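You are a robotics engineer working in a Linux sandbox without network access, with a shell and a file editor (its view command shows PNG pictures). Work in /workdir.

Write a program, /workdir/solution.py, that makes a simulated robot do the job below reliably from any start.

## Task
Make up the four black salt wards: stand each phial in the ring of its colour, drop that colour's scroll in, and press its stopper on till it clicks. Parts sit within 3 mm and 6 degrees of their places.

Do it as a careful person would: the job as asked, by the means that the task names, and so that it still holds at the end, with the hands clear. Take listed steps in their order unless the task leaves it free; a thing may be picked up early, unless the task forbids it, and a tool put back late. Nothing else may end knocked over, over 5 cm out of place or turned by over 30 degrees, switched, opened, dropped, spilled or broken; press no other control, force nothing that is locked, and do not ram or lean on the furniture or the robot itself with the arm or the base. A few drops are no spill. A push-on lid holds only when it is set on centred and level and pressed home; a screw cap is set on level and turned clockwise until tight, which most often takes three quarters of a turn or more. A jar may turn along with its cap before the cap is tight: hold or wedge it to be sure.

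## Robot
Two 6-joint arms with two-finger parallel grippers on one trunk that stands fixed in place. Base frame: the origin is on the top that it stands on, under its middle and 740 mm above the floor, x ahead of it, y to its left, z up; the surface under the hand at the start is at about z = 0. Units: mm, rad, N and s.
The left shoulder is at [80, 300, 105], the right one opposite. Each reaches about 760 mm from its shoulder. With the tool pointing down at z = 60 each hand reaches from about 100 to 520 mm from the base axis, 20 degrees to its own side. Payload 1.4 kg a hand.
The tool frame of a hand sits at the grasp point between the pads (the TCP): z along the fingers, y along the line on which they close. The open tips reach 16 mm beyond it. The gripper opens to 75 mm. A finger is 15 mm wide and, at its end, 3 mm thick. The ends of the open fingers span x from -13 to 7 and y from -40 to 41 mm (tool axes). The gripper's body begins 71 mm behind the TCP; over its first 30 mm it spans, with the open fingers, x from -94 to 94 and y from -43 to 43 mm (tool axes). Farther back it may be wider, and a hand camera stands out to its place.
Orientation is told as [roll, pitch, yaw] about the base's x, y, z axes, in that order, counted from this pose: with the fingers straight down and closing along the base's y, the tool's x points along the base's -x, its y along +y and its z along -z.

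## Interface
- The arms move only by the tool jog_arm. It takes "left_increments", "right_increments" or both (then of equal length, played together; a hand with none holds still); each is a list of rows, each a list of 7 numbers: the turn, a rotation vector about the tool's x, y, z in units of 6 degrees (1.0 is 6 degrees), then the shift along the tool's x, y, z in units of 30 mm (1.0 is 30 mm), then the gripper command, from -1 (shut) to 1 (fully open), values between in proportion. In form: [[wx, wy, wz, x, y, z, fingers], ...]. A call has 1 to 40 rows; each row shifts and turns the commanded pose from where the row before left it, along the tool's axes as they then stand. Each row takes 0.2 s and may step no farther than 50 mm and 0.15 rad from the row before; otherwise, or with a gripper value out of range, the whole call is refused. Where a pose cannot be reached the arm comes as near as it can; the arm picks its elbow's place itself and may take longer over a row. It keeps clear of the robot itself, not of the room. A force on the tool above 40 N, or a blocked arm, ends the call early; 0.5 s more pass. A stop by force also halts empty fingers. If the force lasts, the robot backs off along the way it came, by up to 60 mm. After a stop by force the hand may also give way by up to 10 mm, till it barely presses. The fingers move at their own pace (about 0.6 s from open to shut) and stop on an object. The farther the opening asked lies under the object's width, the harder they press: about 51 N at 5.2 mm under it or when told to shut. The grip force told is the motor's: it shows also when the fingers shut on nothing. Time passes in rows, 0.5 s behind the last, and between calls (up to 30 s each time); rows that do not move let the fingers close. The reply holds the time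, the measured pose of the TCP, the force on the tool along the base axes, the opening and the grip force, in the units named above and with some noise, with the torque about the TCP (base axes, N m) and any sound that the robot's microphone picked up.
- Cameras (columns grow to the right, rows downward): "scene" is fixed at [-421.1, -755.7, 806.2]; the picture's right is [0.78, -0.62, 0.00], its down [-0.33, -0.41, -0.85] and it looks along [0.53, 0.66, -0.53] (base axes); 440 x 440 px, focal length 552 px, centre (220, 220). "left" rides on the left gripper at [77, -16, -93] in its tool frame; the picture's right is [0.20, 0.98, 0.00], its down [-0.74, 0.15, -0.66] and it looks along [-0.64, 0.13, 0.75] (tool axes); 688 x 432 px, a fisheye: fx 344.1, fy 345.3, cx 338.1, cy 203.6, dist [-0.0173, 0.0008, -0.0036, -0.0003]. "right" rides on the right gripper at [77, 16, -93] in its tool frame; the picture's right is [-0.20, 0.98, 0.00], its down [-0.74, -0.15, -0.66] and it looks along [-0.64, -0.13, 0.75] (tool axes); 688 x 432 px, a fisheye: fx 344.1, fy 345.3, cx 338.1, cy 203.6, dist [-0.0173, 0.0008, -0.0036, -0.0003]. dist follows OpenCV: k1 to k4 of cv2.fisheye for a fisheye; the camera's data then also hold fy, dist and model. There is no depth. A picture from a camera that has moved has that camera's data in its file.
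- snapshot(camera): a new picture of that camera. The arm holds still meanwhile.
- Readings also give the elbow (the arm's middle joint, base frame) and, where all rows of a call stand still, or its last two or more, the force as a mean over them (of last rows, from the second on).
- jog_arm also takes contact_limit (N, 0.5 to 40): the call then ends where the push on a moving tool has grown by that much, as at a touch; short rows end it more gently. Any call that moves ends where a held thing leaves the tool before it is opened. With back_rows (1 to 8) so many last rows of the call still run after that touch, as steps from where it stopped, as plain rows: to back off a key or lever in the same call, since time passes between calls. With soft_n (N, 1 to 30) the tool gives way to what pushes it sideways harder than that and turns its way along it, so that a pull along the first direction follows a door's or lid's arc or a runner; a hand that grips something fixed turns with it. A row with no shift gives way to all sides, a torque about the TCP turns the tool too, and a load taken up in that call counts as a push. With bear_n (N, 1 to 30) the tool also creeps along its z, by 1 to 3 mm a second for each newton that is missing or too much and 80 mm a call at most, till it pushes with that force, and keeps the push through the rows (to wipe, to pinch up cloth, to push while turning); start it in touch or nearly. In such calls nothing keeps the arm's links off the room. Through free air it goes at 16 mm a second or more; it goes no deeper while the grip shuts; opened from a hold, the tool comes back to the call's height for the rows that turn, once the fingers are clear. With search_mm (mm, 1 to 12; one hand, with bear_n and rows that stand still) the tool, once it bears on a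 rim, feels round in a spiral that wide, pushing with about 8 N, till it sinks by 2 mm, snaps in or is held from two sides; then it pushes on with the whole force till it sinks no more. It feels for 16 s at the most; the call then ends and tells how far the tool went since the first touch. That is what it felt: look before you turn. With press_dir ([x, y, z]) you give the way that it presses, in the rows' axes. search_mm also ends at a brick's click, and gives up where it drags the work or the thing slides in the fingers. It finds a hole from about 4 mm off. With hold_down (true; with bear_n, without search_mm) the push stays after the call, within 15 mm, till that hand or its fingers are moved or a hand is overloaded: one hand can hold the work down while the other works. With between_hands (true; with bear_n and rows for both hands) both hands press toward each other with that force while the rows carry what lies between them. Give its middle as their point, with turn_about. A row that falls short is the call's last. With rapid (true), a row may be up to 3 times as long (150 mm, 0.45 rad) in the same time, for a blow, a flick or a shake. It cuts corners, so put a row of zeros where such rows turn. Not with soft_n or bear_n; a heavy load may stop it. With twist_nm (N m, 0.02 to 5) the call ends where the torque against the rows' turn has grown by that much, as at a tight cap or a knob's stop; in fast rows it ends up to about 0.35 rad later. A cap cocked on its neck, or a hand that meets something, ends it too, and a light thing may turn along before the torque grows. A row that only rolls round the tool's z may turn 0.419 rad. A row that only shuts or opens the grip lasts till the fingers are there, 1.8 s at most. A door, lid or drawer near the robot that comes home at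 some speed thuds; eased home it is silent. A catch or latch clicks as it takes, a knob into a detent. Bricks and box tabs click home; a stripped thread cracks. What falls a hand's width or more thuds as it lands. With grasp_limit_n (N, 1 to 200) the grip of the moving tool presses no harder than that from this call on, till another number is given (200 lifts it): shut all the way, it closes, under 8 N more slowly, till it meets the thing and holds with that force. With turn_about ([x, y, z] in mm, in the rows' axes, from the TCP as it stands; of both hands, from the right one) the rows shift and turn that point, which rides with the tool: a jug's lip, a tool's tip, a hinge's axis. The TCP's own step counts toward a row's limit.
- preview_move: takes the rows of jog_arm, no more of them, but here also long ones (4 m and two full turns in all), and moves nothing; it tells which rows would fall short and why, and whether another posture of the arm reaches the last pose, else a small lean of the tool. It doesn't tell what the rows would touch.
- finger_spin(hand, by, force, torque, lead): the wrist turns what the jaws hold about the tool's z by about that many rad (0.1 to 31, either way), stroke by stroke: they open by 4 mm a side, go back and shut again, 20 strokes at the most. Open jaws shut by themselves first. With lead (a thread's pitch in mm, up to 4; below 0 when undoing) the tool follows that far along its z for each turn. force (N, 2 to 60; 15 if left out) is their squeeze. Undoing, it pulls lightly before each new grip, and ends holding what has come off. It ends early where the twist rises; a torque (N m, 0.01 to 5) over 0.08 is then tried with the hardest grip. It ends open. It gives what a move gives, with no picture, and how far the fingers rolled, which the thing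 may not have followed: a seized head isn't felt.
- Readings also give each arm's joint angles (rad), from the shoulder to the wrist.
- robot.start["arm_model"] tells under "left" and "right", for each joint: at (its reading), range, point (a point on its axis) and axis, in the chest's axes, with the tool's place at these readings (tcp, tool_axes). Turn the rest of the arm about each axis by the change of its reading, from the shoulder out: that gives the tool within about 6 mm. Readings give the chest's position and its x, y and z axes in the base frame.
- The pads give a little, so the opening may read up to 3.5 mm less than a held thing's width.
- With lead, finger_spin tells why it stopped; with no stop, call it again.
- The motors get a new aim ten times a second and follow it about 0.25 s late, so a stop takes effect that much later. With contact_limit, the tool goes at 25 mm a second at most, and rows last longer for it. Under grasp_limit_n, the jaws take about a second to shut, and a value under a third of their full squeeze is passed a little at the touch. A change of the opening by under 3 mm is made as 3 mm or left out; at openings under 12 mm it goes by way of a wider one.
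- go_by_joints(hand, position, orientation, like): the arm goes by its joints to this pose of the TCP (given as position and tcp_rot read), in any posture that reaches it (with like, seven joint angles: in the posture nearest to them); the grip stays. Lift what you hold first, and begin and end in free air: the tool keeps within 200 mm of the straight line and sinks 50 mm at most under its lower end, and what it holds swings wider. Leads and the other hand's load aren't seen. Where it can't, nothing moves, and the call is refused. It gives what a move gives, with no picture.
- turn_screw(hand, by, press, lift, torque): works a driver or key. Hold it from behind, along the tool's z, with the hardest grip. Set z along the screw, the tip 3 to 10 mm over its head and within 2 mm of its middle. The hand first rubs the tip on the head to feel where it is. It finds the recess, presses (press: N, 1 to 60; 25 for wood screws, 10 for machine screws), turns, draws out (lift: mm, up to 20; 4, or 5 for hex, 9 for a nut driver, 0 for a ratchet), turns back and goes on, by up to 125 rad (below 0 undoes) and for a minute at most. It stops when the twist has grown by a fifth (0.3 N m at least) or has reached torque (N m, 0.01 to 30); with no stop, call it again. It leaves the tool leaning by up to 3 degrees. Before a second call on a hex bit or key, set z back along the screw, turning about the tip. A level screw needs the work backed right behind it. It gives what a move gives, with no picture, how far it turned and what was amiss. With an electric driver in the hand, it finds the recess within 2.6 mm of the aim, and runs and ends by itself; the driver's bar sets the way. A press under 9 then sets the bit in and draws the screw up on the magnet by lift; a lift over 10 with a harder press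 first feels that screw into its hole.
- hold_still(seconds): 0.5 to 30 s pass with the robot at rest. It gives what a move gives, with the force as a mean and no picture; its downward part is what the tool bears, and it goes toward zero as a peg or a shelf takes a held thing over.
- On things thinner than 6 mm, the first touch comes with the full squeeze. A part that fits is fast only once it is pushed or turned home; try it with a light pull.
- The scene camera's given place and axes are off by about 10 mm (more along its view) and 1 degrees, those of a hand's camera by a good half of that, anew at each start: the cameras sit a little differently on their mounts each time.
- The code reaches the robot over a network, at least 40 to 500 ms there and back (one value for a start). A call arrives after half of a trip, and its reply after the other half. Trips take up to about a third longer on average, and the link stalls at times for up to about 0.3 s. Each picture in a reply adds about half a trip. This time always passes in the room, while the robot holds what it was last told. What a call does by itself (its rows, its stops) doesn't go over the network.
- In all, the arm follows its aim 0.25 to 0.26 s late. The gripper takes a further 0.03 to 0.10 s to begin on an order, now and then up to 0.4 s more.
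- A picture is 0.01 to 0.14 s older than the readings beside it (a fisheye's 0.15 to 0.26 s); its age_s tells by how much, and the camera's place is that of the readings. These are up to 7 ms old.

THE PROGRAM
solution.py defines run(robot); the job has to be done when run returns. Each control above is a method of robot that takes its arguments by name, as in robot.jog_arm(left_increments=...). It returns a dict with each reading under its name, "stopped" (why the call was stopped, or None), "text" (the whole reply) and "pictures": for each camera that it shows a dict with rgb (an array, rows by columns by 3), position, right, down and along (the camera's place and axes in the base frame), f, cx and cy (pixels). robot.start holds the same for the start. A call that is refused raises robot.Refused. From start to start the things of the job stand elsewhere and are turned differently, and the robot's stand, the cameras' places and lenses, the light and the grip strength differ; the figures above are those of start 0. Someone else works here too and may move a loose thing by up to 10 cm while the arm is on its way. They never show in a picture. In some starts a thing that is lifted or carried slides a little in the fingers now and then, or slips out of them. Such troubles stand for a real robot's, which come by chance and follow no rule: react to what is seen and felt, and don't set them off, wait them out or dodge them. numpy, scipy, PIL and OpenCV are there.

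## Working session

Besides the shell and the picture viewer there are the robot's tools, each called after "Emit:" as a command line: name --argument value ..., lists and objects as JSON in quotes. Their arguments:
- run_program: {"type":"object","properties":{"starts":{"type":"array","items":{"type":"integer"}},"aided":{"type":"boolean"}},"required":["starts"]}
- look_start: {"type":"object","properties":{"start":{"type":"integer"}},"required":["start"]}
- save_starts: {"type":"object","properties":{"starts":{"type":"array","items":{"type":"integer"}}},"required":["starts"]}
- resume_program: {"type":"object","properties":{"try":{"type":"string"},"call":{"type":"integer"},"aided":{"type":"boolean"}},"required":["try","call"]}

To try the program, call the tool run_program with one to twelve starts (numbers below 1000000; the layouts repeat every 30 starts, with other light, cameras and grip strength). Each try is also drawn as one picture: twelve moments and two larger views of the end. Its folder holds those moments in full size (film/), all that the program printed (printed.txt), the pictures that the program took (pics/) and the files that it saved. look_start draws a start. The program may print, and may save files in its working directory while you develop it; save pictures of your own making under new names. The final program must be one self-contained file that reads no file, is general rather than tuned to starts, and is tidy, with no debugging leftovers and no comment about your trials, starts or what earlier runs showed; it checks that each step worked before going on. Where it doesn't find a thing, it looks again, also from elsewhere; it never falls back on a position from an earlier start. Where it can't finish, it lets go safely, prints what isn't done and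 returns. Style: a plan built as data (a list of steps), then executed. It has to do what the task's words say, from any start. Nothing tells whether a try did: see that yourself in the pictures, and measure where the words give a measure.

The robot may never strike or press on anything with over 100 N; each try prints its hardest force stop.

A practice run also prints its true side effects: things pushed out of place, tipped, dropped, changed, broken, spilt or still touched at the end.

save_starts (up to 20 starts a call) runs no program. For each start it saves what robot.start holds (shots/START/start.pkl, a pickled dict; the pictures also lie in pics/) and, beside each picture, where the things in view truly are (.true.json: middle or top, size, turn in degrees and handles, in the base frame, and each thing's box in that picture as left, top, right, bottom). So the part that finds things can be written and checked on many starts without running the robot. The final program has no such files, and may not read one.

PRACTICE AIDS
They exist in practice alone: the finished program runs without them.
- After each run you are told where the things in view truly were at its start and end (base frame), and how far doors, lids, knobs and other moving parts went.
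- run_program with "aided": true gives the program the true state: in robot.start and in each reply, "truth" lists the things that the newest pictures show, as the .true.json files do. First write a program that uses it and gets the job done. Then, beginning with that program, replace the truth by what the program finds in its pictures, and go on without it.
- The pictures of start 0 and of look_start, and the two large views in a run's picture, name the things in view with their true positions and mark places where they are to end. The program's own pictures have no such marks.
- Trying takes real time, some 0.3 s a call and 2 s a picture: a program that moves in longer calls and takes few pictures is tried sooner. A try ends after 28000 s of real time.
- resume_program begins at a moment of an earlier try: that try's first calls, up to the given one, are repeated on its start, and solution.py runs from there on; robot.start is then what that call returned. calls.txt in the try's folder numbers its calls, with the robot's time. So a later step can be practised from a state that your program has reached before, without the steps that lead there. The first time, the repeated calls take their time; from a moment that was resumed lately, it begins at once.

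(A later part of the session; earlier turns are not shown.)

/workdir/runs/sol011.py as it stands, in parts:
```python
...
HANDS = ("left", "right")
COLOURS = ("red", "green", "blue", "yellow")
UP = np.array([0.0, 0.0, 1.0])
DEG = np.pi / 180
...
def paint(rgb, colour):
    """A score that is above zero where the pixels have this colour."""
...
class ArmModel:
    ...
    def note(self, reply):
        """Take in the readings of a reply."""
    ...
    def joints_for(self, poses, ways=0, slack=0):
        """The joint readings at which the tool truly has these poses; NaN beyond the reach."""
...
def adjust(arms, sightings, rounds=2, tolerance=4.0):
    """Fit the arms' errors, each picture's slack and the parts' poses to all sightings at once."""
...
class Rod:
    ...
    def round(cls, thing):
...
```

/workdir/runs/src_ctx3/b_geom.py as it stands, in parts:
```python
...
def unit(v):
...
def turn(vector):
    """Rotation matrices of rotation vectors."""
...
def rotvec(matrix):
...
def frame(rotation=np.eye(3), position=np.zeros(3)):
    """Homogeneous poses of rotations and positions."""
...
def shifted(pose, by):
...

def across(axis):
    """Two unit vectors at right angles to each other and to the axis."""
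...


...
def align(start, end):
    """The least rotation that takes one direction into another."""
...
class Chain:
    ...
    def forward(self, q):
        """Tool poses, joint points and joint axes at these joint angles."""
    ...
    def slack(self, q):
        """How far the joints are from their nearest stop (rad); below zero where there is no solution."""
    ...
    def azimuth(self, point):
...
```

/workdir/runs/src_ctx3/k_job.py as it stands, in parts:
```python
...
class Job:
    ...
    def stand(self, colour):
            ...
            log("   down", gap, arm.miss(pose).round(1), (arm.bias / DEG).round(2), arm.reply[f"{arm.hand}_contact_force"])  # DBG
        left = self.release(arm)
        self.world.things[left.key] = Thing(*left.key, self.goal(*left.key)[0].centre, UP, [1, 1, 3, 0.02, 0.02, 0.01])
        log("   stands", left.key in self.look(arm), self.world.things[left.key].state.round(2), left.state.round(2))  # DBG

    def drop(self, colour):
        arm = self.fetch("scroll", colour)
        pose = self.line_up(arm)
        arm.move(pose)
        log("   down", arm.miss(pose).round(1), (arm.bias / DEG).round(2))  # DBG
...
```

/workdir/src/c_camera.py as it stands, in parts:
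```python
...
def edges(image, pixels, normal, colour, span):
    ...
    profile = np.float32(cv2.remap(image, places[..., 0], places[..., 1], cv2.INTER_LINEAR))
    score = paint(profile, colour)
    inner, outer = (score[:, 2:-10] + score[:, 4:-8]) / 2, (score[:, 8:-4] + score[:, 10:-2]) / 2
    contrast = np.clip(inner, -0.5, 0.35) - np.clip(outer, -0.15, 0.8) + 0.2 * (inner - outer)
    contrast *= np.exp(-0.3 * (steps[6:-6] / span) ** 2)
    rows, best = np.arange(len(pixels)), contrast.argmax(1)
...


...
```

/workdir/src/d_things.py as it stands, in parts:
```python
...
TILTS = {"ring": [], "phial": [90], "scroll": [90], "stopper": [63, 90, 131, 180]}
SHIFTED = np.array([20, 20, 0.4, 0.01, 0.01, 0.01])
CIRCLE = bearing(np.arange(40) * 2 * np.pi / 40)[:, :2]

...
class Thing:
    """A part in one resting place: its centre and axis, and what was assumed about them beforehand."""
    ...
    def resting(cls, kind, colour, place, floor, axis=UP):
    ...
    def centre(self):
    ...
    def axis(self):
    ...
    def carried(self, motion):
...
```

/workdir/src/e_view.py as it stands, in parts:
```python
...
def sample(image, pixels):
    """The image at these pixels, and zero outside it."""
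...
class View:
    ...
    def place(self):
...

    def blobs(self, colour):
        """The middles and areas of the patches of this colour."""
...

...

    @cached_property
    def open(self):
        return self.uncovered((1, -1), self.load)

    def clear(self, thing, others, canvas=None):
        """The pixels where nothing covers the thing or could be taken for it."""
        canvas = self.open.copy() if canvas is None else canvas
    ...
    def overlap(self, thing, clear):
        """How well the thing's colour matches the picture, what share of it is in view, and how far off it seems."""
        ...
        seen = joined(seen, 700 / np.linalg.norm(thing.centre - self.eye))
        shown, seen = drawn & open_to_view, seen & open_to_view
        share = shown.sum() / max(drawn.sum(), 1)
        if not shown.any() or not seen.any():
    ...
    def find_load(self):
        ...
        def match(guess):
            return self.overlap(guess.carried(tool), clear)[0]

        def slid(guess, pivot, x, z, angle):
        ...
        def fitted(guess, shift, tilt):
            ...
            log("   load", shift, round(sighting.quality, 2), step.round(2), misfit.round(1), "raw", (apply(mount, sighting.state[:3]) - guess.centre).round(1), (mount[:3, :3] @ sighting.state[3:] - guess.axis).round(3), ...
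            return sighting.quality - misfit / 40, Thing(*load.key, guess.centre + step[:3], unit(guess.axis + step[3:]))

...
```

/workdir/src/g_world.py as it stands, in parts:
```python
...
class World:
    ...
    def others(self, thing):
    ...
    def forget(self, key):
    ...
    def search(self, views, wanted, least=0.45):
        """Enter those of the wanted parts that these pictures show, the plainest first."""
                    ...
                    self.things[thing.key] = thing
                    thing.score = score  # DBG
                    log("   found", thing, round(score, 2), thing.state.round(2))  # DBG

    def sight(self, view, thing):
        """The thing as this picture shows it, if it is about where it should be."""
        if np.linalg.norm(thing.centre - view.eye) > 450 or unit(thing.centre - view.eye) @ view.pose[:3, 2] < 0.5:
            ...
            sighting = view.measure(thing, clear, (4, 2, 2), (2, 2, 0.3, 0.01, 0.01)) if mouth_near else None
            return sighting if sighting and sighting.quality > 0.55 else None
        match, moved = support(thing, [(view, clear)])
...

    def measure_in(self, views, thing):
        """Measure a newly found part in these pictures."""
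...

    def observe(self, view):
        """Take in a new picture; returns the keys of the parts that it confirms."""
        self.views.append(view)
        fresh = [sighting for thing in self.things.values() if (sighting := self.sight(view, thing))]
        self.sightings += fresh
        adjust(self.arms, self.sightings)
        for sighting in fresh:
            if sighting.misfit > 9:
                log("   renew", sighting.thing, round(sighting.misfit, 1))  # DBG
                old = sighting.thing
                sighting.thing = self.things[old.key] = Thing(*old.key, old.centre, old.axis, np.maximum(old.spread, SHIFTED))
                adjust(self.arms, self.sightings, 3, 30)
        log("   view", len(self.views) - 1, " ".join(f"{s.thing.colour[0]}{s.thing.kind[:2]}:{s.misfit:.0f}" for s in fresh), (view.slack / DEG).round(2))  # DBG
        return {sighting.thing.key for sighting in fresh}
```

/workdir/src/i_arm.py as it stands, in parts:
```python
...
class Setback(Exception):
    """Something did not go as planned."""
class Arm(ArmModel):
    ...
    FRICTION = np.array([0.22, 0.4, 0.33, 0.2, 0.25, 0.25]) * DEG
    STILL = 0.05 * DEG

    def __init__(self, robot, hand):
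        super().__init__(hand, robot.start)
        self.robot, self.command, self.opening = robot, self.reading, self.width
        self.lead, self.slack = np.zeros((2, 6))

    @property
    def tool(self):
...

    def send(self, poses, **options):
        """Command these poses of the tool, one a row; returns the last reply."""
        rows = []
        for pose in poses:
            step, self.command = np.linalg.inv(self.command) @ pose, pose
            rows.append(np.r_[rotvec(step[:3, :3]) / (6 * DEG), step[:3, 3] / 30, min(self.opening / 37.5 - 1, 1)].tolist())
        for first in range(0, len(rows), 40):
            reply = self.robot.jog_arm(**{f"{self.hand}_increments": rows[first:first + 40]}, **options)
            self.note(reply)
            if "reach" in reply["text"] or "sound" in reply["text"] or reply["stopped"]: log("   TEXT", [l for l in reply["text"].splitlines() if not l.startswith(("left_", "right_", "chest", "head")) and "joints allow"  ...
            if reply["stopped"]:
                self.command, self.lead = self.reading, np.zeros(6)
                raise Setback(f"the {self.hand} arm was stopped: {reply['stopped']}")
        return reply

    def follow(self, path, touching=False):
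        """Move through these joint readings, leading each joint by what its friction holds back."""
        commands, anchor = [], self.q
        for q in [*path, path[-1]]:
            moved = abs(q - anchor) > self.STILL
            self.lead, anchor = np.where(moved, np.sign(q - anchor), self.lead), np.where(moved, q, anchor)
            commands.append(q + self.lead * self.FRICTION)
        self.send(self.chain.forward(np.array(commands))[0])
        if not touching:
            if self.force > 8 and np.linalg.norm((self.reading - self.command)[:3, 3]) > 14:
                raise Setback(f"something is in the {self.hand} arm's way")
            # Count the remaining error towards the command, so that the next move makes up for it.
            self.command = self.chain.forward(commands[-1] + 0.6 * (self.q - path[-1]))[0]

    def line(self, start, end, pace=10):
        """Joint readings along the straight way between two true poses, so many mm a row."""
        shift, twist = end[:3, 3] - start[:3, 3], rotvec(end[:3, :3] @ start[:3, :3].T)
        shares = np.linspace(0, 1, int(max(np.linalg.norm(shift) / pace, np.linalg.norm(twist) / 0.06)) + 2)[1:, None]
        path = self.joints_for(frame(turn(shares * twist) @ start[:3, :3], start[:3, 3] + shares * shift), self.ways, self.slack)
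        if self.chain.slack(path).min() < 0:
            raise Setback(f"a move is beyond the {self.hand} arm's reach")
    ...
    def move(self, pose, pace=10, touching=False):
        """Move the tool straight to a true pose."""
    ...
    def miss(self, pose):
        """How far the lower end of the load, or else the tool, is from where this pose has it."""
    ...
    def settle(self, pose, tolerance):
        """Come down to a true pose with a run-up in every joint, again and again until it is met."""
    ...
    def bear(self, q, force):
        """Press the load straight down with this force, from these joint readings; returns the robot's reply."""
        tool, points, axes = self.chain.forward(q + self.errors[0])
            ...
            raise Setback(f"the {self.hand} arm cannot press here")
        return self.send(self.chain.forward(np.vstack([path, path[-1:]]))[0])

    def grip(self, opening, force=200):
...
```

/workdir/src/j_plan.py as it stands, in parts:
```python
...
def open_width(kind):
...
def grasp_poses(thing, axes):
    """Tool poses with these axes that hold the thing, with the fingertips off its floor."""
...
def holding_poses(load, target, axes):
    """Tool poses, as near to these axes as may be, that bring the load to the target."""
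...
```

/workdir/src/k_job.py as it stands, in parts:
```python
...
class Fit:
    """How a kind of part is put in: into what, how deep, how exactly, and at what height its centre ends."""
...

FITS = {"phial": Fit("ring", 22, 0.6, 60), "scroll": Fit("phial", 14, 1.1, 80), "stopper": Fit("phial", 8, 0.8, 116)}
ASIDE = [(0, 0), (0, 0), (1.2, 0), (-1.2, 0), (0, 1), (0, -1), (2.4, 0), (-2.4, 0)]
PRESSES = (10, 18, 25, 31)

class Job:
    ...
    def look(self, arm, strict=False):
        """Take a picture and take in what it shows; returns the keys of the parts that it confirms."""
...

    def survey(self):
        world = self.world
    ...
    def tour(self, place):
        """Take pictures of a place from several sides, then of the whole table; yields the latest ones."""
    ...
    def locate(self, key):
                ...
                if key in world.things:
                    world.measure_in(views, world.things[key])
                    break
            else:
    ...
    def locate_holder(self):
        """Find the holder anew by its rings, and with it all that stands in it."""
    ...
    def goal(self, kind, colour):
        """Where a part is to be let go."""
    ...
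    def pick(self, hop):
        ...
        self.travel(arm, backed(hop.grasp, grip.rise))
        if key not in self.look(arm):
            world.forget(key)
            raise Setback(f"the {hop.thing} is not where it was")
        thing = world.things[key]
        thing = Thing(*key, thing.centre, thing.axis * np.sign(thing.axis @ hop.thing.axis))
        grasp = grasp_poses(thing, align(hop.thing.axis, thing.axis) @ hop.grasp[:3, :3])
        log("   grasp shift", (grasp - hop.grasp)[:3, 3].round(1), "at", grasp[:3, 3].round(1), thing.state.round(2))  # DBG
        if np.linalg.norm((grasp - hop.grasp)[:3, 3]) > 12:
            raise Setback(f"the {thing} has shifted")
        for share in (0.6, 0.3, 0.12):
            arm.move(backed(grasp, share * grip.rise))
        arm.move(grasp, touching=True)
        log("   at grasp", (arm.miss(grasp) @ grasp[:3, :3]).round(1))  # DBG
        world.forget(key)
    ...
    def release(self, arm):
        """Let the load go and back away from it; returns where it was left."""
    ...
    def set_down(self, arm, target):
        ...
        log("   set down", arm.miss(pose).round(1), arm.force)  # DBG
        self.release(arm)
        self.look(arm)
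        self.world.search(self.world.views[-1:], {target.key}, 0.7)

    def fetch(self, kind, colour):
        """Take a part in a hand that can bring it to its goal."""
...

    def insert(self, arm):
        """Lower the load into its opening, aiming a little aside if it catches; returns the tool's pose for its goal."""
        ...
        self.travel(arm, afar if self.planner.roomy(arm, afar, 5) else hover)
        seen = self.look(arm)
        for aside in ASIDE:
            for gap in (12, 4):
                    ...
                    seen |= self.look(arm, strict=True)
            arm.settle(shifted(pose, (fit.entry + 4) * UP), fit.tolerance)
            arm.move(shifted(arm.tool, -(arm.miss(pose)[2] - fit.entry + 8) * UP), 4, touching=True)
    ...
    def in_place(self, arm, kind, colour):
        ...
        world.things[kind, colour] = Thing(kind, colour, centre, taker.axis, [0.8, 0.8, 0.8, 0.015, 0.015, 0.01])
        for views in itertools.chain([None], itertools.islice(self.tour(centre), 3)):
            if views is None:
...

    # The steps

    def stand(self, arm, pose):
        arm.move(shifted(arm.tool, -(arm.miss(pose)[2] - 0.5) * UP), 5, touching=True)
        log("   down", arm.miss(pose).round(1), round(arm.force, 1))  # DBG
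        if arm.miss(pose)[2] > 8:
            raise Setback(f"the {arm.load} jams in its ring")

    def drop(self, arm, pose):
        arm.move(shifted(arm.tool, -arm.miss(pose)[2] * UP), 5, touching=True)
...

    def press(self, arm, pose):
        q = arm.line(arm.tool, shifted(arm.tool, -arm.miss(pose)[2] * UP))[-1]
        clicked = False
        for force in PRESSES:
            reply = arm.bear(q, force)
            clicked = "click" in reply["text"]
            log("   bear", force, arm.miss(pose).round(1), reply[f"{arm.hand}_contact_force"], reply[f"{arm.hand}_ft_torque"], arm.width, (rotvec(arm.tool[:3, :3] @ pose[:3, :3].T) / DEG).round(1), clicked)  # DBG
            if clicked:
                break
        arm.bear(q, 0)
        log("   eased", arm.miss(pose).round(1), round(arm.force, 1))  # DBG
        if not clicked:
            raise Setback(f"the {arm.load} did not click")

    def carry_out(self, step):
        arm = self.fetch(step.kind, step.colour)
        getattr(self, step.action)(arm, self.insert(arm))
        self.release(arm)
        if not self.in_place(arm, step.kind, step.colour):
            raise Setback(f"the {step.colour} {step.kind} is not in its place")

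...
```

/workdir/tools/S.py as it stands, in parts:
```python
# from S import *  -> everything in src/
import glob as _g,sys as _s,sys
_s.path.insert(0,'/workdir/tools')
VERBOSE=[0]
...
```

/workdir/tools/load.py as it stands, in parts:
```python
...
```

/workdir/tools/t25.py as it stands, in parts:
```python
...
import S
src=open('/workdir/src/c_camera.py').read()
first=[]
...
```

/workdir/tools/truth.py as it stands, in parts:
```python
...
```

View /workdir/v/a.png

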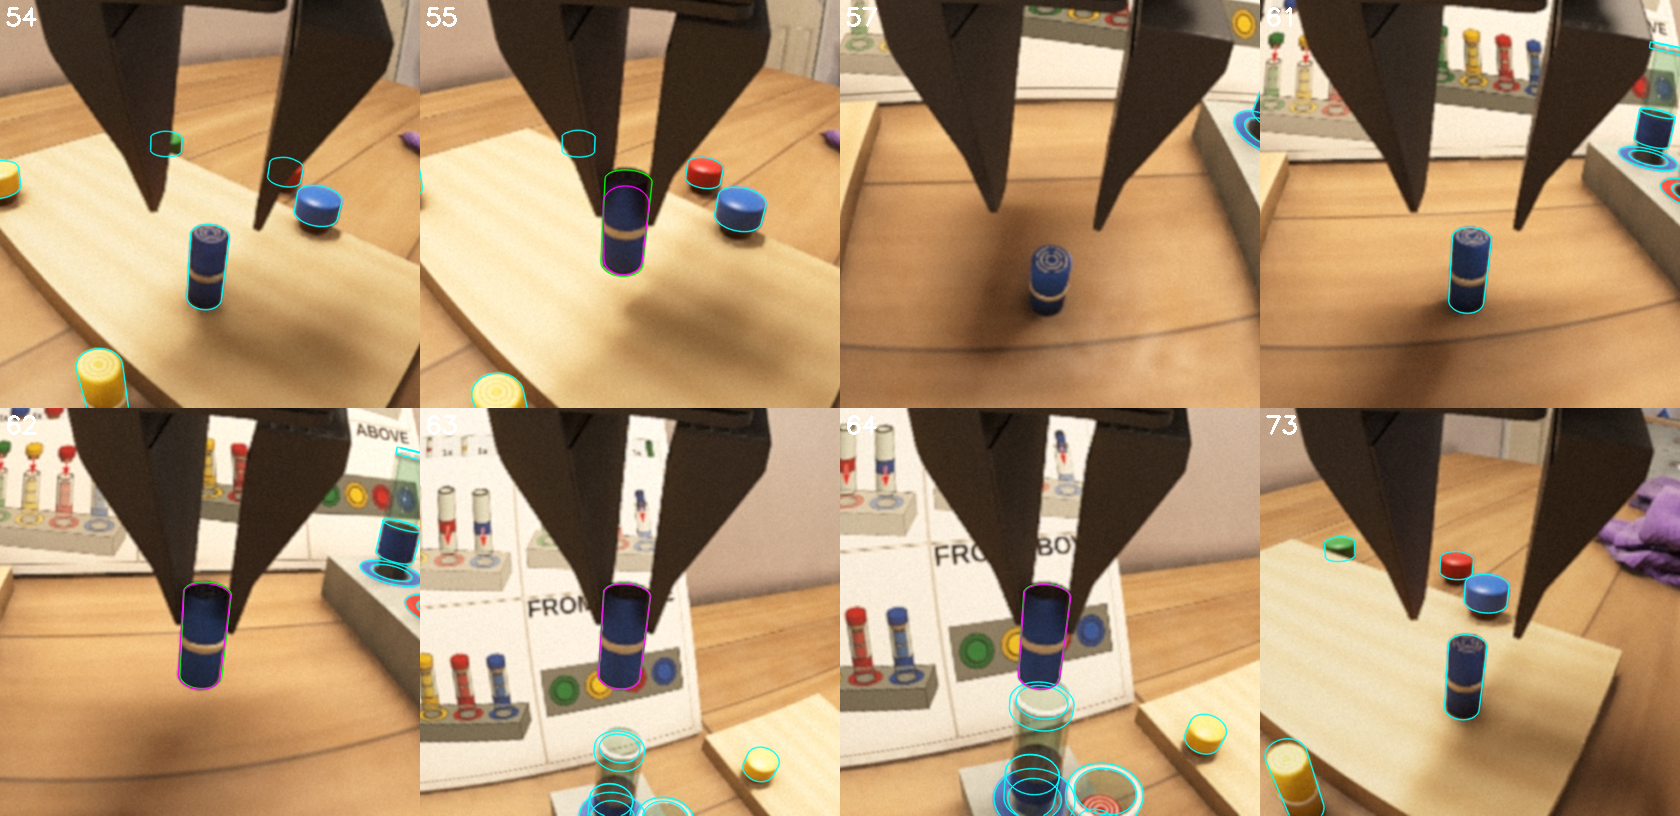

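```bash
cd /workdir && cat > tools/t27.py <<'E'
from t24 import *
for l,v in looks('011_start3'):
    im=cv2.GaussianBlur(v.image,(0,0),1)[::-1,::-1]
    P={55:[(628,178),(628,200),(626,215),(624,255),(624,268),(605,150),(560,250)],73:[(1468,645),(1468,670),(1464,705),(1464,714)],64:[(1032,790),(1032,800),(1040,690),(1040,670),(1040,720),(1040,745)],61:[(1655,130)]}.get(l['view'],[])
    for x,y in P:
        p=im[int((y%408)/1.2+92),int((x%420)/1.2+170)]; print(l['view'],(x,y),p,round(float(paint(p,'blue')),2))
E
python3 tools/t27.py; grep -n -B14 "93 N" runs/011_start3/log.txt | cut -c1-170 | head -24; cat runs/011_start*/log.txt | awk '/ load 1.0/{gsub(/[\[\]]/," "); if ($4>1.5||$4<-1.5||$6>1.5||$6<-1.5) print}' | cut -c1-150
```

```text
55 (628, 178) [23 17 19] -0.3
55 (628, 200) [36 39 62] 0.27
55 (626, 215) [41 46 73] 0.3
55 (624, 255) [43 45 62] 0.12
55 (624, 268) [43 41 54] 0.01
55 (605, 150) [53 36 26] -0.74
55 (560, 250) [253 234 188] -0.53
61 (1655, 130) [37 41 61] 0.23
64 (1032, 790) [31 36 56] 0.29
64 (1032, 800) [31 36 55] 0.27
64 (1040, 690) [175 175 154] -0.35
64 (1040, 670) [41 49 77] 0.34
64 (1040, 720) [146 151 121] -0.52
64 (1040, 745) [85 81 54] -0.84
73 (1468, 645) [80 71 85] -0.12
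73 (1468, 670) [39 43 66] 0.25
73 (1464, 705) [31 29 36] -0.06
73 (1464, 714) [25 18 22] -0.25
593-   bear 18 [ -7.2  -6.4 -19. ] [0.4, 2.9, 14.2] [0.04, 0.02, 0.0] 25.9 [-2.9  2.5 -0.5] False
594-   TEXT ['t: 874.3', "right hand out of reach, approached as far as the arm can: row 5 (row 5: the arm would meet the robot's body; short by 6.0 mm and 0.017 rad)"]
595-   bear 25 [ -9.2  -7.  -22. ] [0.6, 1.8, 20.1] [0.02, 0.04, -0.01] 25.9 [-3.4  3.2 -0.4] False
596-   TEXT ['t: 875.1', "right hand out of reach, approached as far as the arm can: row 1 (row 1: the arm would meet the robot's body; short by 7.0 mm and 0.035 rad)"]
597-   bear 31 [ -9.   -7.3 -21.9] [0.8, 2.2, 20.7] [0.03, 0.05, 0.0] 25.9 [-3.4  3.1 -0.5] False
598-  SETBACK row 1 steps farther than a row can; nothing moved
599-press yellow 458
600-   route room -0.9 rows 6
601-  SETBACK the right arm finds no free way
602-   route room -2.9 rows 22
603-  SETBACK the right arm finds no free way
604-press yellow 459
605-   route room -4.2 rows 6
606-  SETBACK the right arm finds no free way
607:   TEXT ['t: 880.0', 'stops so far: 1, the hardest at 93 N', 'stopped in row 3 (right hand): the force on the tool passed its limit at 93 N (the readings are from aft
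608:  SETBACK the right arm was stopped: stopped in row 3 (right hand): the force on the tool passed its limit at 93 N (the readings are from after the stop); the command
   load 1.0 0.74   0.79  0.09  2.31  0.01 -0.   -0.    2.6 raw  0.8 0.1 2.4    0.01 -0.01 -0.    0.79Traceback (most recent call last):
  File "/workdir/tools/t27.py", line 2, in <module>
    for l,v in looks('011_start3'):
               ~~~~~^^^^^^^^^^^^^^
  File "/workdir/tools/t24.py", line 9, in looks
    v=View(C[l['call']][2]['pictures'][l['hand']],a); v.pose=l['pose']
           ~~~~~~~~~~~~~~~~~~~~~~~~~~~^^^^^^^^^^^
KeyError: 'right'
```

```bash
cd /workdir && cat > tools/t28.py <<'E'
from S import *
import pickle,glob,os
rows=[]
for d in sorted(glob.glob('runs/007_start*')+glob.glob('runs/011_start*')):
    C=load(os.path.basename(d))
    for hand in HANDS:
        ims=[r['pictures'][hand]['rgb'] for n,k,r in C[:50] if n=='snapshot' and hand in r['pictures']]
        P=np.concatenate([i[120:400:3,100:600:3].reshape(-1,3) for i in ims]).astype(float); L=np.log(P+6); a,b=L[:,0]-L[:,1],L[:,1]-L[:,2]
        ok=(P.max(1)<250)&(P.max(1)>70)
        wood=ok&(b>np.median(b[ok])-.08)&(a>np.median(a[ok])-.08)
        bright=ok&(P.max(1)>150); w=bright&(a+b<np.percentile((a+b)[bright],8))&(a+b>np.percentile((a+b)[bright],3))
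        print(os.path.basename(d),hand,'median %.2f %.2f'%(np.median(a[ok]),np.median(b[ok])),'level %d'%np.median(P[ok].max(1)),' paper %.2f %.2f'%(np.median(a[w]),np.median(b[w])))
E
python3 tools/t28.py
```

```text
007_start101 left median 0.14 0.24 level 185  paper 0.01 0.03
007_start101 right median 0.27 0.30 level 162  paper 0.06 0.07
007_start102 left median 0.16 0.15 level 193  paper 0.07 0.07
007_start102 right median 0.10 0.19 level 185  paper -0.01 0.01
007_start103 left median 0.19 0.21 level 183  paper 0.07 0.08
007_start103 right median 0.31 0.40 level 163  paper 0.12 0.13
007_start107 left median 0.13 0.20 level 189  paper 0.01 0.07
007_start107 right median 0.21 0.37 level 199  paper 0.02 0.12
007_start108 left median 0.15 0.31 level 152  paper 0.01 0.05
007_start108 right median 0.22 0.30 level 125  paper -0.01 -0.01
007_start116 left median 0.18 0.33 level 184  paper 0.04 0.10
007_start116 right median 0.25 0.38 level 188  paper 0.04 0.11
007_start94 left median 0.14 0.29 level 170  paper 0.00 0.04
007_start94 right median 0.28 0.34 level 147  paper 0.05 0.07
007_start95 left median 0.15 0.34 level 180  paper 0.03 0.10
007_start95 right median 0.27 0.40 level 196  paper 0.08 0.15
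011_start2 left median 0.17 0.31 level 191  paper 0.01 0.06
011_start2 right median 0.24 0.24 level 215  paper 0.08 0.09
011_start20 left median 0.15 0.27 level 195  paper 0.01 0.04
011_start20 right median 0.23 0.30 level 198  paper 0.05 0.05
011_start3 left median 0.21 0.31 level 202  paper 0.05 0.09
011_start3 right median 0.27 0.37 level 181  paper 0.06 0.10
```

```bash
cd /workdir && cat > /tmp/e7.py <<'E'
import sys; sys.path.insert(0,'/workdir/tools')
from ed import *
rep('c_camera.py','''    score = paint(profile, colour)
''','''    score = paint(profile, colour)
    if colour in COLOURS:
        score = np.maximum(score, np.minimum((42 - profile.max(-1)) / 40, 0.1) - 0.1 * np.maximum(profile.max(-1) - 42, 0))
''')
rep('e_view.py','''    def blobs(self, colour):''','''    @cached_property
    def lit(self):
        """The pixels that are bright enough to show a colour."""
        return cv2.GaussianBlur(self.image, (0, 0), 0.7).max(-1) > 30

    def blobs(self, colour):''')
rep('e_view.py','''        shown, seen = drawn & open_to_view, seen & open_to_view
''','''        open_to_view &= seen | sample(self.lit, pixels)
        shown, seen = drawn & open_to_view, seen & open_to_view
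''')
rep('e_view.py','''            return self.overlap(guess.carried(tool), clear)[0]
''','''            return self.overlap(guess.carried(tool), clear)[0] - swing(guess) / 5

        def swing(guess):
            return np.linalg.norm(guess.axis - load.axis)
''')
rep('e_view.py','return sighting.quality - misfit / 40, Thing(*load.key, guess.centre + step[:3], unit(guess.axis + step[3:]))','''fit = Thing(*load.key, guess.centre + step[:3], unit(guess.axis + step[3:]))
            return sighting.quality - misfit / 40 - swing(fit) / 3, fit''')
between('g_world.py','        fresh = [sighting for thing','\x00' if 0 else None,'''        fresh = [sighting for thing in self.things.values() if (sighting := self.sight(view, thing))]
        self.sightings += fresh
        adjust(self.arms, self.sightings)
        log("   view", len(self.views) - 1, " ".join(f"{s.thing.colour[0]}{s.thing.kind[:2]}:{s.misfit:.0f}" for s in fresh), (view.slack / DEG).round(2))  # DBG
        self.sightings = [sighting for sighting in self.sightings if sighting.view is not view or sighting.misfit < 8]
        return {sighting.thing.key for sighting in fresh if sighting.misfit < 8}

    def shows(self, view, thing):
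        """Whether a picture shows the thing's colour where it should be; None if it doesn't show that place."""
        match, share, shift = view.overlap(thing, view.clear(thing, self.others(thing)))
        log("   shows", thing, round(match, 2), round(share, 2), shift.round(1))  # DBG
        return None if share < 0.25 else match > 0.3
''')
rep('g_world.py','sighting.quality > 0.55 else None','sighting.quality > 0.5 else None')
rep('d_things.py','SHIFTED = np.array([20, 20, 0.4, 0.01, 0.01, 0.01])\n','')
between('i_arm.py','    def send(self','    def line(self','''    def send(self, poses, **options):
        """Command these poses of the tool, in rows that aren't too long."""
        rows = []
        for start, end in itertools.pairwise([self.command, *poses]):
            for pose in between(start, end, 35, 0.13):
                step, start = np.linalg.inv(start) @ pose, pose
                rows.append((pose, [*rotvec(step[:3, :3]) / (6 * DEG), *step[:3, 3] / 30, min(self.opening / 37.5 - 1, 1)]))
        for batch in itertools.batched(rows, 40):
            reply = self.robot.jog_arm(**{f"{self.hand}_increments": np.array([row for _, row in batch]).tolist()}, **options)
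            self.note(reply)
            self.command, self.sounds = batch[-1][0], self.sounds + str(reply.get("heard", ""))
            if "reach" in reply["text"] or "heard" in reply["text"] or reply["stopped"]: log("   TEXT", [l[:170] for l in reply["text"].splitlines() if not l.startswith(("left_", "right_", "chest", "head ", "t:")) and "joints allow" not in l])  # DBG
            if reply["stopped"] or ("out of reach" in reply["text"] and self.force < self.TOUCH):
                self.command, self.lead = self.reading, np.zeros(6)
                raise Setback(f"the {self.hand} arm stopped short: {reply['stopped'] or 'out of reach'}")

    def follow(self, path, touching=False):
        """Move through these joint readings, leading each joint by what its friction holds back."""
        commands, anchor = [], self.q
        for q in [*path, path[-1]]:
            moved = abs(q - anchor) > self.STILL
            self.lead, anchor = np.where(moved, np.sign(q - anchor), self.lead), np.where(moved, q, anchor)
            commands.append(q + self.lead * self.FRICTION)
        self.send(self.chain.forward(np.array(commands))[0])
        if not touching:
            if self.force > self.TOUCH and np.linalg.norm((self.reading - self.command)[:3, 3]) > 14:
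                raise Setback(f"something is in the {self.hand} arm's way")
            # Count the remaining error towards the command, so that the next move makes up for it.
            self.command = self.chain.forward(commands[-1] + 0.6 * (self.q - path[-1]))[0]

''')
between('i_arm.py','        shift, twist = end[:3, 3]','        if self.chain.slack(path)','''        path = self.joints_for(between(start, end, pace, 0.06), self.ways, self.slack)
''')
rep('b_geom.py','''def across(axis):''','''def between(start, end, pace, swing):
    """Poses on the straight way from one pose to another, at most so many mm and rad apart."""
    shift, twist = end[:3, 3] - start[:3, 3], rotvec(end[:3, :3] @ start[:3, :3].T)
    shares = np.linspace(0, 1, int(max(np.linalg.norm(shift) / pace, np.linalg.norm(twist) / swing)) + 2)[1:, None]
    return frame(turn(shares * twist) @ start[:3, :3], start[:3, 3] + shares * shift)


def across(axis):''')
rep('i_arm.py','''    STILL = 0.05 * DEG
''','''    STILL = 0.05 * DEG
    TOUCH = 8.0
''')
rep('i_arm.py','''        self.lead, self.slack = np.zeros((2, 6))
''','''        self.lead, self.slack = np.zeros((2, 6))
        self.sounds = ""
''')
rep('i_arm.py',', from these joint readings; returns the robot\'s reply."""',', from these joint readings."""')
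rep('i_arm.py','        return self.send(self.chain.forward(np.vstack','        self.send(self.chain.forward(np.vstack')
between('k_job.py','        if key not in self.look(arm):','        for share in (0.6','''        if key not in self.look(arm):
            world.forget(key)
            world.search(world.views[-1:], {key}, 0.55)
        if key not in world.things:
            raise Setback(f"the {hop.thing} is not where it was")
        thing = world.things[key]
        if thing.kind == "scroll":
            thing = Thing(*key, thing.centre, thing.axis * np.sign(thing.axis @ hop.thing.axis))
        grasp = grasp_poses(thing, align(hop.thing.axis, thing.axis) @ hop.grasp[:3, :3])
        log("   grasp shift", (grasp - hop.grasp)[:3, 3].round(1), "at", grasp[:3, 3].round(1), thing.state.round(2))  # DBG
        if np.linalg.norm(thing.centre - hop.thing.centre) > 8 or thing.axis @ hop.thing.axis < np.cos(12 * DEG):
            raise Setback(f"the {thing} has shifted")
''')
between('k_job.py','''        self.release(arm)
        self.look(arm)
        self.world.search(''','    def fetch(','''        left = self.release(arm)
        if target.axis[2] > np.cos(20 * DEG):
            self.world.things[left.key] = Thing.resting(*left.key, left.centre, target.floor)
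        if left.key not in self.look(arm):
            self.world.forget(left.key)
            self.world.search(self.world.views[-1:], {left.key}, 0.7)

''')
rep('g_world.py','''                    thing.score = score  # DBG''','''                    self.sightings += [sighting for view in views if (sighting := self.sight(view, thing))] if self.sightings else []
                    thing.score = score  # DBG''')
between('g_world.py','    def measure_in(','    def observe(','')
rep('g_world.py','''                    log("   found", thing, round(score, 2), thing.state.round(2))  # DBG
''','''                    log("   found", thing, round(score, 2), thing.state.round(2))  # DBG
        if self.sightings:
            adjust(self.arms, self.sightings)
''')
rep('k_job.py','''                    world.measure_in(views, world.things[key])
''','')
between('k_job.py','        seen = self.look(arm)\n        for aside','            arm.settle(shifted','''        seen, arm.sounds = self.sees(arm, fit.taker, colour), ""
        for aside in ASIDE:
            arm.move(shifted(self.aim(arm, pose, aside), (fit.entry + 12) * UP))
            seen |= self.sees(arm, fit.taker, colour)
            if not seen:
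                self.locate_holder()
                raise Setback(f"the {colour} {fit.taker} was not where it had been")
            pose = self.aim(arm, pose, aside)
''')
rep('k_job.py','''    def insert(self, arm):''','''    def aim(self, arm, pose, aside):
        """The tool pose like this one that brings the load to its goal, moved outward and sideways by so much."""
        pose = holding_poses(arm.load, self.goal(*arm.load.key), pose[:3, :3])
        log("   aim", arm.miss(pose).round(1), "lean", round(np.arccos(-pose[2, 2]) / DEG), self.goal(*arm.load.key).centre.round(1))  # DBG
        return shifted(pose, turn(arm.chain.azimuth(pose[:3, 3]) * UP) @ [*aside, 0])

    def insert(self, arm):''')
rep('k_job.py','''    def survey(self):''','''    def sees(self, arm, *key):
        """Take a picture; tells whether it shows this part where it should be."""
        world = self.world
        return key in self.look(arm, strict=True) or bool(world.shows(world.views[-1], world.things[key]))

    def survey(self):''')
between('k_job.py','        for views in itertools.chain([None]','    # The steps','''        seen = self.sees(arm, kind, colour)
        if not seen and not any(world.shows(views[-1], world.things[kind, colour]) for views in itertools.islice(self.tour(centre), 3)):
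            world.forget((kind, colour))
        log("   in place", seen, (kind, colour) in world.things and (world.things[kind, colour].state - np.r_[centre, UP]).round(2))  # DBG
        return (kind, colour) in world.things

''')
between('k_job.py','    def press(self','    def carry_out(','''    def press(self, arm, pose):
        q = arm.line(arm.tool, shifted(arm.tool, -arm.miss(pose)[2] * UP))[-1]
        try:
            for force in PRESSES * 2:
                if "snap" in arm.sounds:
                    break
                arm.bear(q, force)
                log("   bear", force, arm.miss(pose).round(1), arm.reply[f"{arm.hand}_contact_force"], arm.width, arm.sounds)  # DBG
                if force == 0:
                    arm.grip(open_width("stopper"))
                    arm.grip(0)
        finally:
            # A stopper that has taken would lift its phial, so it is let go whatever has happened.
            arm.bear(q, 0)
            log("   eased", arm.miss(pose).round(1), round(arm.force, 1))  # DBG
            self.release(arm)
        if "snap" not in arm.sounds:
            raise Setback("the stopper did not click")

''')
rep('k_job.py','PRESSES = (10, 18, 25, 31)','PRESSES = (10, 18, 26, 33, 39, 0)')
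rep('k_job.py','''            raise Setback(f"the {arm.load} jams in its ring")
''','''            raise Setback(f"the {arm.load} jams in its ring")
        self.release(arm)
''')
rep('k_job.py','''        log("   down", arm.miss(pose).round(1), round(arm.force, 1))  # DBG

    def press''','''        log("   down", arm.miss(pose).round(1), round(arm.force, 1))  # DBG
        self.release(arm)

    def press''')
rep('k_job.py','''self.insert(arm))
        self.release(arm)
''','''self.insert(arm))
''')
rep('k_job.py','"stopper": Fit("phial", 8, 0.8, 116)','"stopper": Fit("phial", 8, 0.8, 115.6)')
E
python3 /tmp/e7.py && python3 tools/build.py tools/rec.py && sed -i 's/^        v=View(C\[l/        if l["hand"] not in C[l["call"]][2].get("pictures",{}): break\n        v=View(C[l/' tools/t24.py && python3 tools/t24.py 011_start3 2>&1 | grep -A2 "blue scroll\|stopper" | grep -v '^--' | cut -c1-170 | head -30
```

```text
1803 lines
011_start3 55 blue scroll   load 1.0 0.56 [-0.63  0.25 -0.25  0.    0.01 -0.  ] 1.5 raw [-1.3  0.5  0.7] [-0.03  0.02  0.01] 0.77
   slid? 0.52 0.85 [0.0, 0.37, 0.4, 0.47, 0.53, 0.57, 0.5, 0.52, 0.49, 0.5, 0.52, 0.48, 0.47]
011_start3 56 blue scroll   load 1.0 0.81 [ 0.16 -0.28 -0.16 -0.   -0.01  0.  ] 1.4 raw [ 0.6 -0.4 -0.7] [ 0.01 -0.02 -0.  ] 0.91
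        perturbed [-0.97  0.2   1.31 -0.02 -0.    0.01] 1.1s
011_start3 62 blue scroll   load 1.0 0.77 [ 0.16  0.27 -0.23 -0.01 -0.01  0.  ] 2.0 raw [-0.3  0.4  0.4] [-0.03 -0.02  0.01] 0.87
        perturbed [-1.05  0.21  1.42 -0.05 -0.    0.03] 1.0s
011_start3 63 blue scroll   load 1.0 0.63 [-0.05  0.32  0.44  0.01  0.02 -0.  ] 2.4 raw [-0.2  0.4  0.7] [ 0.01  0.02 -0.01] 0.82
   slid? 0.57 0.87 [0.45, 0.52, 0.51, 0.51, 0.48, 0.53, 0.6, 0.64, 0.64, 0.65, 0.6, 0.65, 0.65]
011_start3 64 blue scroll   load 1.0 0.77 [ 0.11  0.01 -0.11  0.    0.   -0.  ] 0.7 raw [ 0.6 -0.1 -0.8] [ 0.03 -0.   -0.01] 0.87
        perturbed [ 0.04 -0.02 -0.01  0.01 -0.   -0.  ] 1.0s
011_start3 65 blue scroll   load 1.0 0.73 [-0.13 -0.02  0.21  0.   -0.   -0.  ] 0.9 raw [ 0.3 -0.1 -0.4] [ 0.03 -0.01 -0.01] 0.85
011_start3 68 blue scroll   load 1.0 0.6 [ 0.08 -0.22 -1.33 -0.01  0.01  0.  ] 2.9 raw [-0.8  0.  -0.2] [-0.08  0.02  0.04] 0.84
   slid? 0.52 0.91 [0.38, 0.39, 0.39, 0.43, 0.54, 0.54, 0.57, 0.57, 0.53, 0.55, 0.55, 0.52, 0.47]
        perturbed [-1.11  0.24  1.41 -0.04  0.01  0.02] 1.1s
011_start3 84 red stopper   load 1.0 0.87 [-0.56 -0.13 -0.16  0.01 -0.   -0.  ] 1.6 raw [-1.3 -0.4  0.8] [ 0.03 -0.01 -0.01] 0.94
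        perturbed [ 0.28 -0.14 -0.4   0.04 -0.   -0.01] 0.0s
011_start3 85 red stopper   load 1.0 0.87 [-0.13 -0.07  0.3  -0.01 -0.01  0.  ] 1.4 raw [-0.1 -0.   0.3] [-0.02 -0.01  0.01] 0.92
011_start3 86 red stopper   load 1.0 0.86 [-0.11 -0.05  0.18 -0.   -0.    0.  ] 0.7 raw [-0.1 -0.   0.1] [-0.01 -0.    0.01] 0.92
        perturbed [ 2.75  0.82 -3.6  -0.07 -0.    0.03] 0.0s
011_start3 87 red stopper   load 1.0 0.88 [-0.04  0.07  0.05 -0.01  0.    0.  ] 1.1 raw [ 0.4  0.2 -0.5] [-0.02  0.    0.01] 0.94
011_start3 88 red stopper   load 1.0 0.88 [ 0.09 -0.   -0.11 -0.01  0.    0.  ] 1.0 raw [ 0.6  0.2 -0.8] [-0.02  0.    0.01] 0.94
        perturbed [ 0.55  0.13 -0.72 -0.02  0.    0.01] 1.0s
011_start3 89 red stopper   load 1.0 0.88 [ 0.15  0.   -0.38  0.    0.01 -0.  ] 1.4 raw [ 0.4  0.  -0.7] [ 0.    0.02 -0.  ] 0.94
011_start3 92 red stopper   slid? 0 0.51 [0.0, 0.0, 0.0, 0.0, 0.0, 0.0, 0.0, 0.0, 0.0, 0.0, 0.0, 0.0, 0.0]
        perturbed [-9.49  0.   10.46 -0.02  0.    0.03] 0.9s
011_start3 93 red stopper   slid? 0 0.55 [0.0, 0.0, 0.0, 0.0, 0.0, 0.0, 0.0, 0.0, 0.0, 0.0, 0.0, 0.0, 0.0]
011_start3 94 red stopper   slid? 0 0.56 [0.0, 0.0, 0.0, 0.0, 0.0, 0.0, 0.0, 0.0, 0.0, 0.0, 0.0, 0.0, 0.0]
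        perturbed [ 0.26  0.    0.03 -0.02  0.    0.03] 0.9s
011_start3 98 red stopper   slid? 0 0.63 [0.0, 0.0, 0.0, 0.0, 0.0, 0.0, 0.0, 0.0, 0.0, 0.0, 0.0, 0.0, 0.0]
        perturbed [-5.55  0.    3.58  0.14  0.   -0.28] 0.9s
```

```bash
cd /workdir && (OMP_NUM_THREADS=1 python3 tools/t12.py 007_start94 007_start95 007_start101 007_start102 > /tmp/a.txt 2>&1 & OMP_NUM_THREADS=1 python3 tools/t12.py 007_start103 007_start107 007_start108 007_start116 > /tmp/b.txt 2>&1; wait); cat /tmp/a.txt /tmp/b.txt | grep -v "board" | cut -c1-150
```

```text
007_start94 4.8s 14.9s 1.5s 115 misfit [1.44 3.02 4.8 ] gauge [-1.23  1.52  0.36]
   blue scroll 0.82 [-0.6 -0.1  0. ] n 8 tilt 93 90
   yellow stopper 0.74 [ 2.9 -0.7 -0.4] n 6 tilt 83 90
007_start95 4.6s 19.5s 1.5s 108 misfit [1.59 3.42 4.31] gauge [-2.    1.07 -0.04]
   green phial 0.69 [0.  3.4 0.1] n 4 tilt 0 0
   blue scroll 0.7 [-0.  -0.1  0.1] n 10 tilt 1 0
  MISSING ('stopper', 'green') {'name': 'green stopper', 'centre': [509.0, -124.0, 16.0], 'size': [27.0, 27.0, 23.0], 'yaw': -101.0, 'tilt': 131, 'foo
007_start101 4.6s 14.1s 1.7s 107 misfit [1.59 3.47 6.73] gauge [-1.49  1.04  0.13]
   green scroll 0.67 [-0.2  0.1 -0.3] n 10 tilt 1 0
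007_start102 5.1s 13.9s 1.8s 104 misfit [1.23 2.86 6.89] gauge [-2.17  0.65  0.91]
   yellow phial 0.7 [-0.9  1.8 -0.2] n 4 tilt 0 0
   red stopper 0.83 [-0.2 -1.8  0.4] n 5 tilt 62 63
007_start103 4.8s 12.6s 1.5s 106 misfit [1.38 2.9  5.11] gauge [-1.15 -0.85  0.17]
   yellow ring 0.53 [0. 0. 0.] n 6 tilt 0 None
   green scroll 0.64 [-0.  -0.7 -0.3] n 4 tilt 1 0
   green stopper 0.71 [-0.7  0.4 -1.1] n 4 tilt 179 180
007_start107 4.2s 19.2s 1.5s 104 misfit [1.64 4.04 9.41] gauge [-1.35  1.38 -0.28]
   green scroll 0.75 [-0.4 -0.4  1. ] n 5 tilt 81 90
   green stopper 0.92 [ 0.4  0.3 -0.2] n 6 tilt 65 63
   yellow stopper 0.86 [-0.1  0.6  0.4] n 7 tilt 89 90
007_start108 4.5s 16.5s 1.7s 107 misfit [1.53 2.97 7.39] gauge [-1.61  1.64  0.06]
   yellow scroll 0.83 [-1.5 -0.1  1.1] n 7 tilt 87 90
   green stopper 0.81 [-0.6 -1.6 -1. ] n 4 tilt 179 180
   yellow stopper 0.9 [0.2 0.8 0.4] n 7 tilt 90 90
007_start116 5.2s 17.1s 1.8s 117 misfit [1.63 3.49 8.88] gauge [-2.14 -0.   -0.73]
   yellow scroll 0.78 [1.5 0.7 0.4] n 7 tilt 93 90
   red stopper 0.87 [ 0.5 -0.2 -1.4] n 7 tilt 180 180
   yellow stopper 0.91 [ 1.  -3.1 -0.6] n 7 tilt 1 0
```

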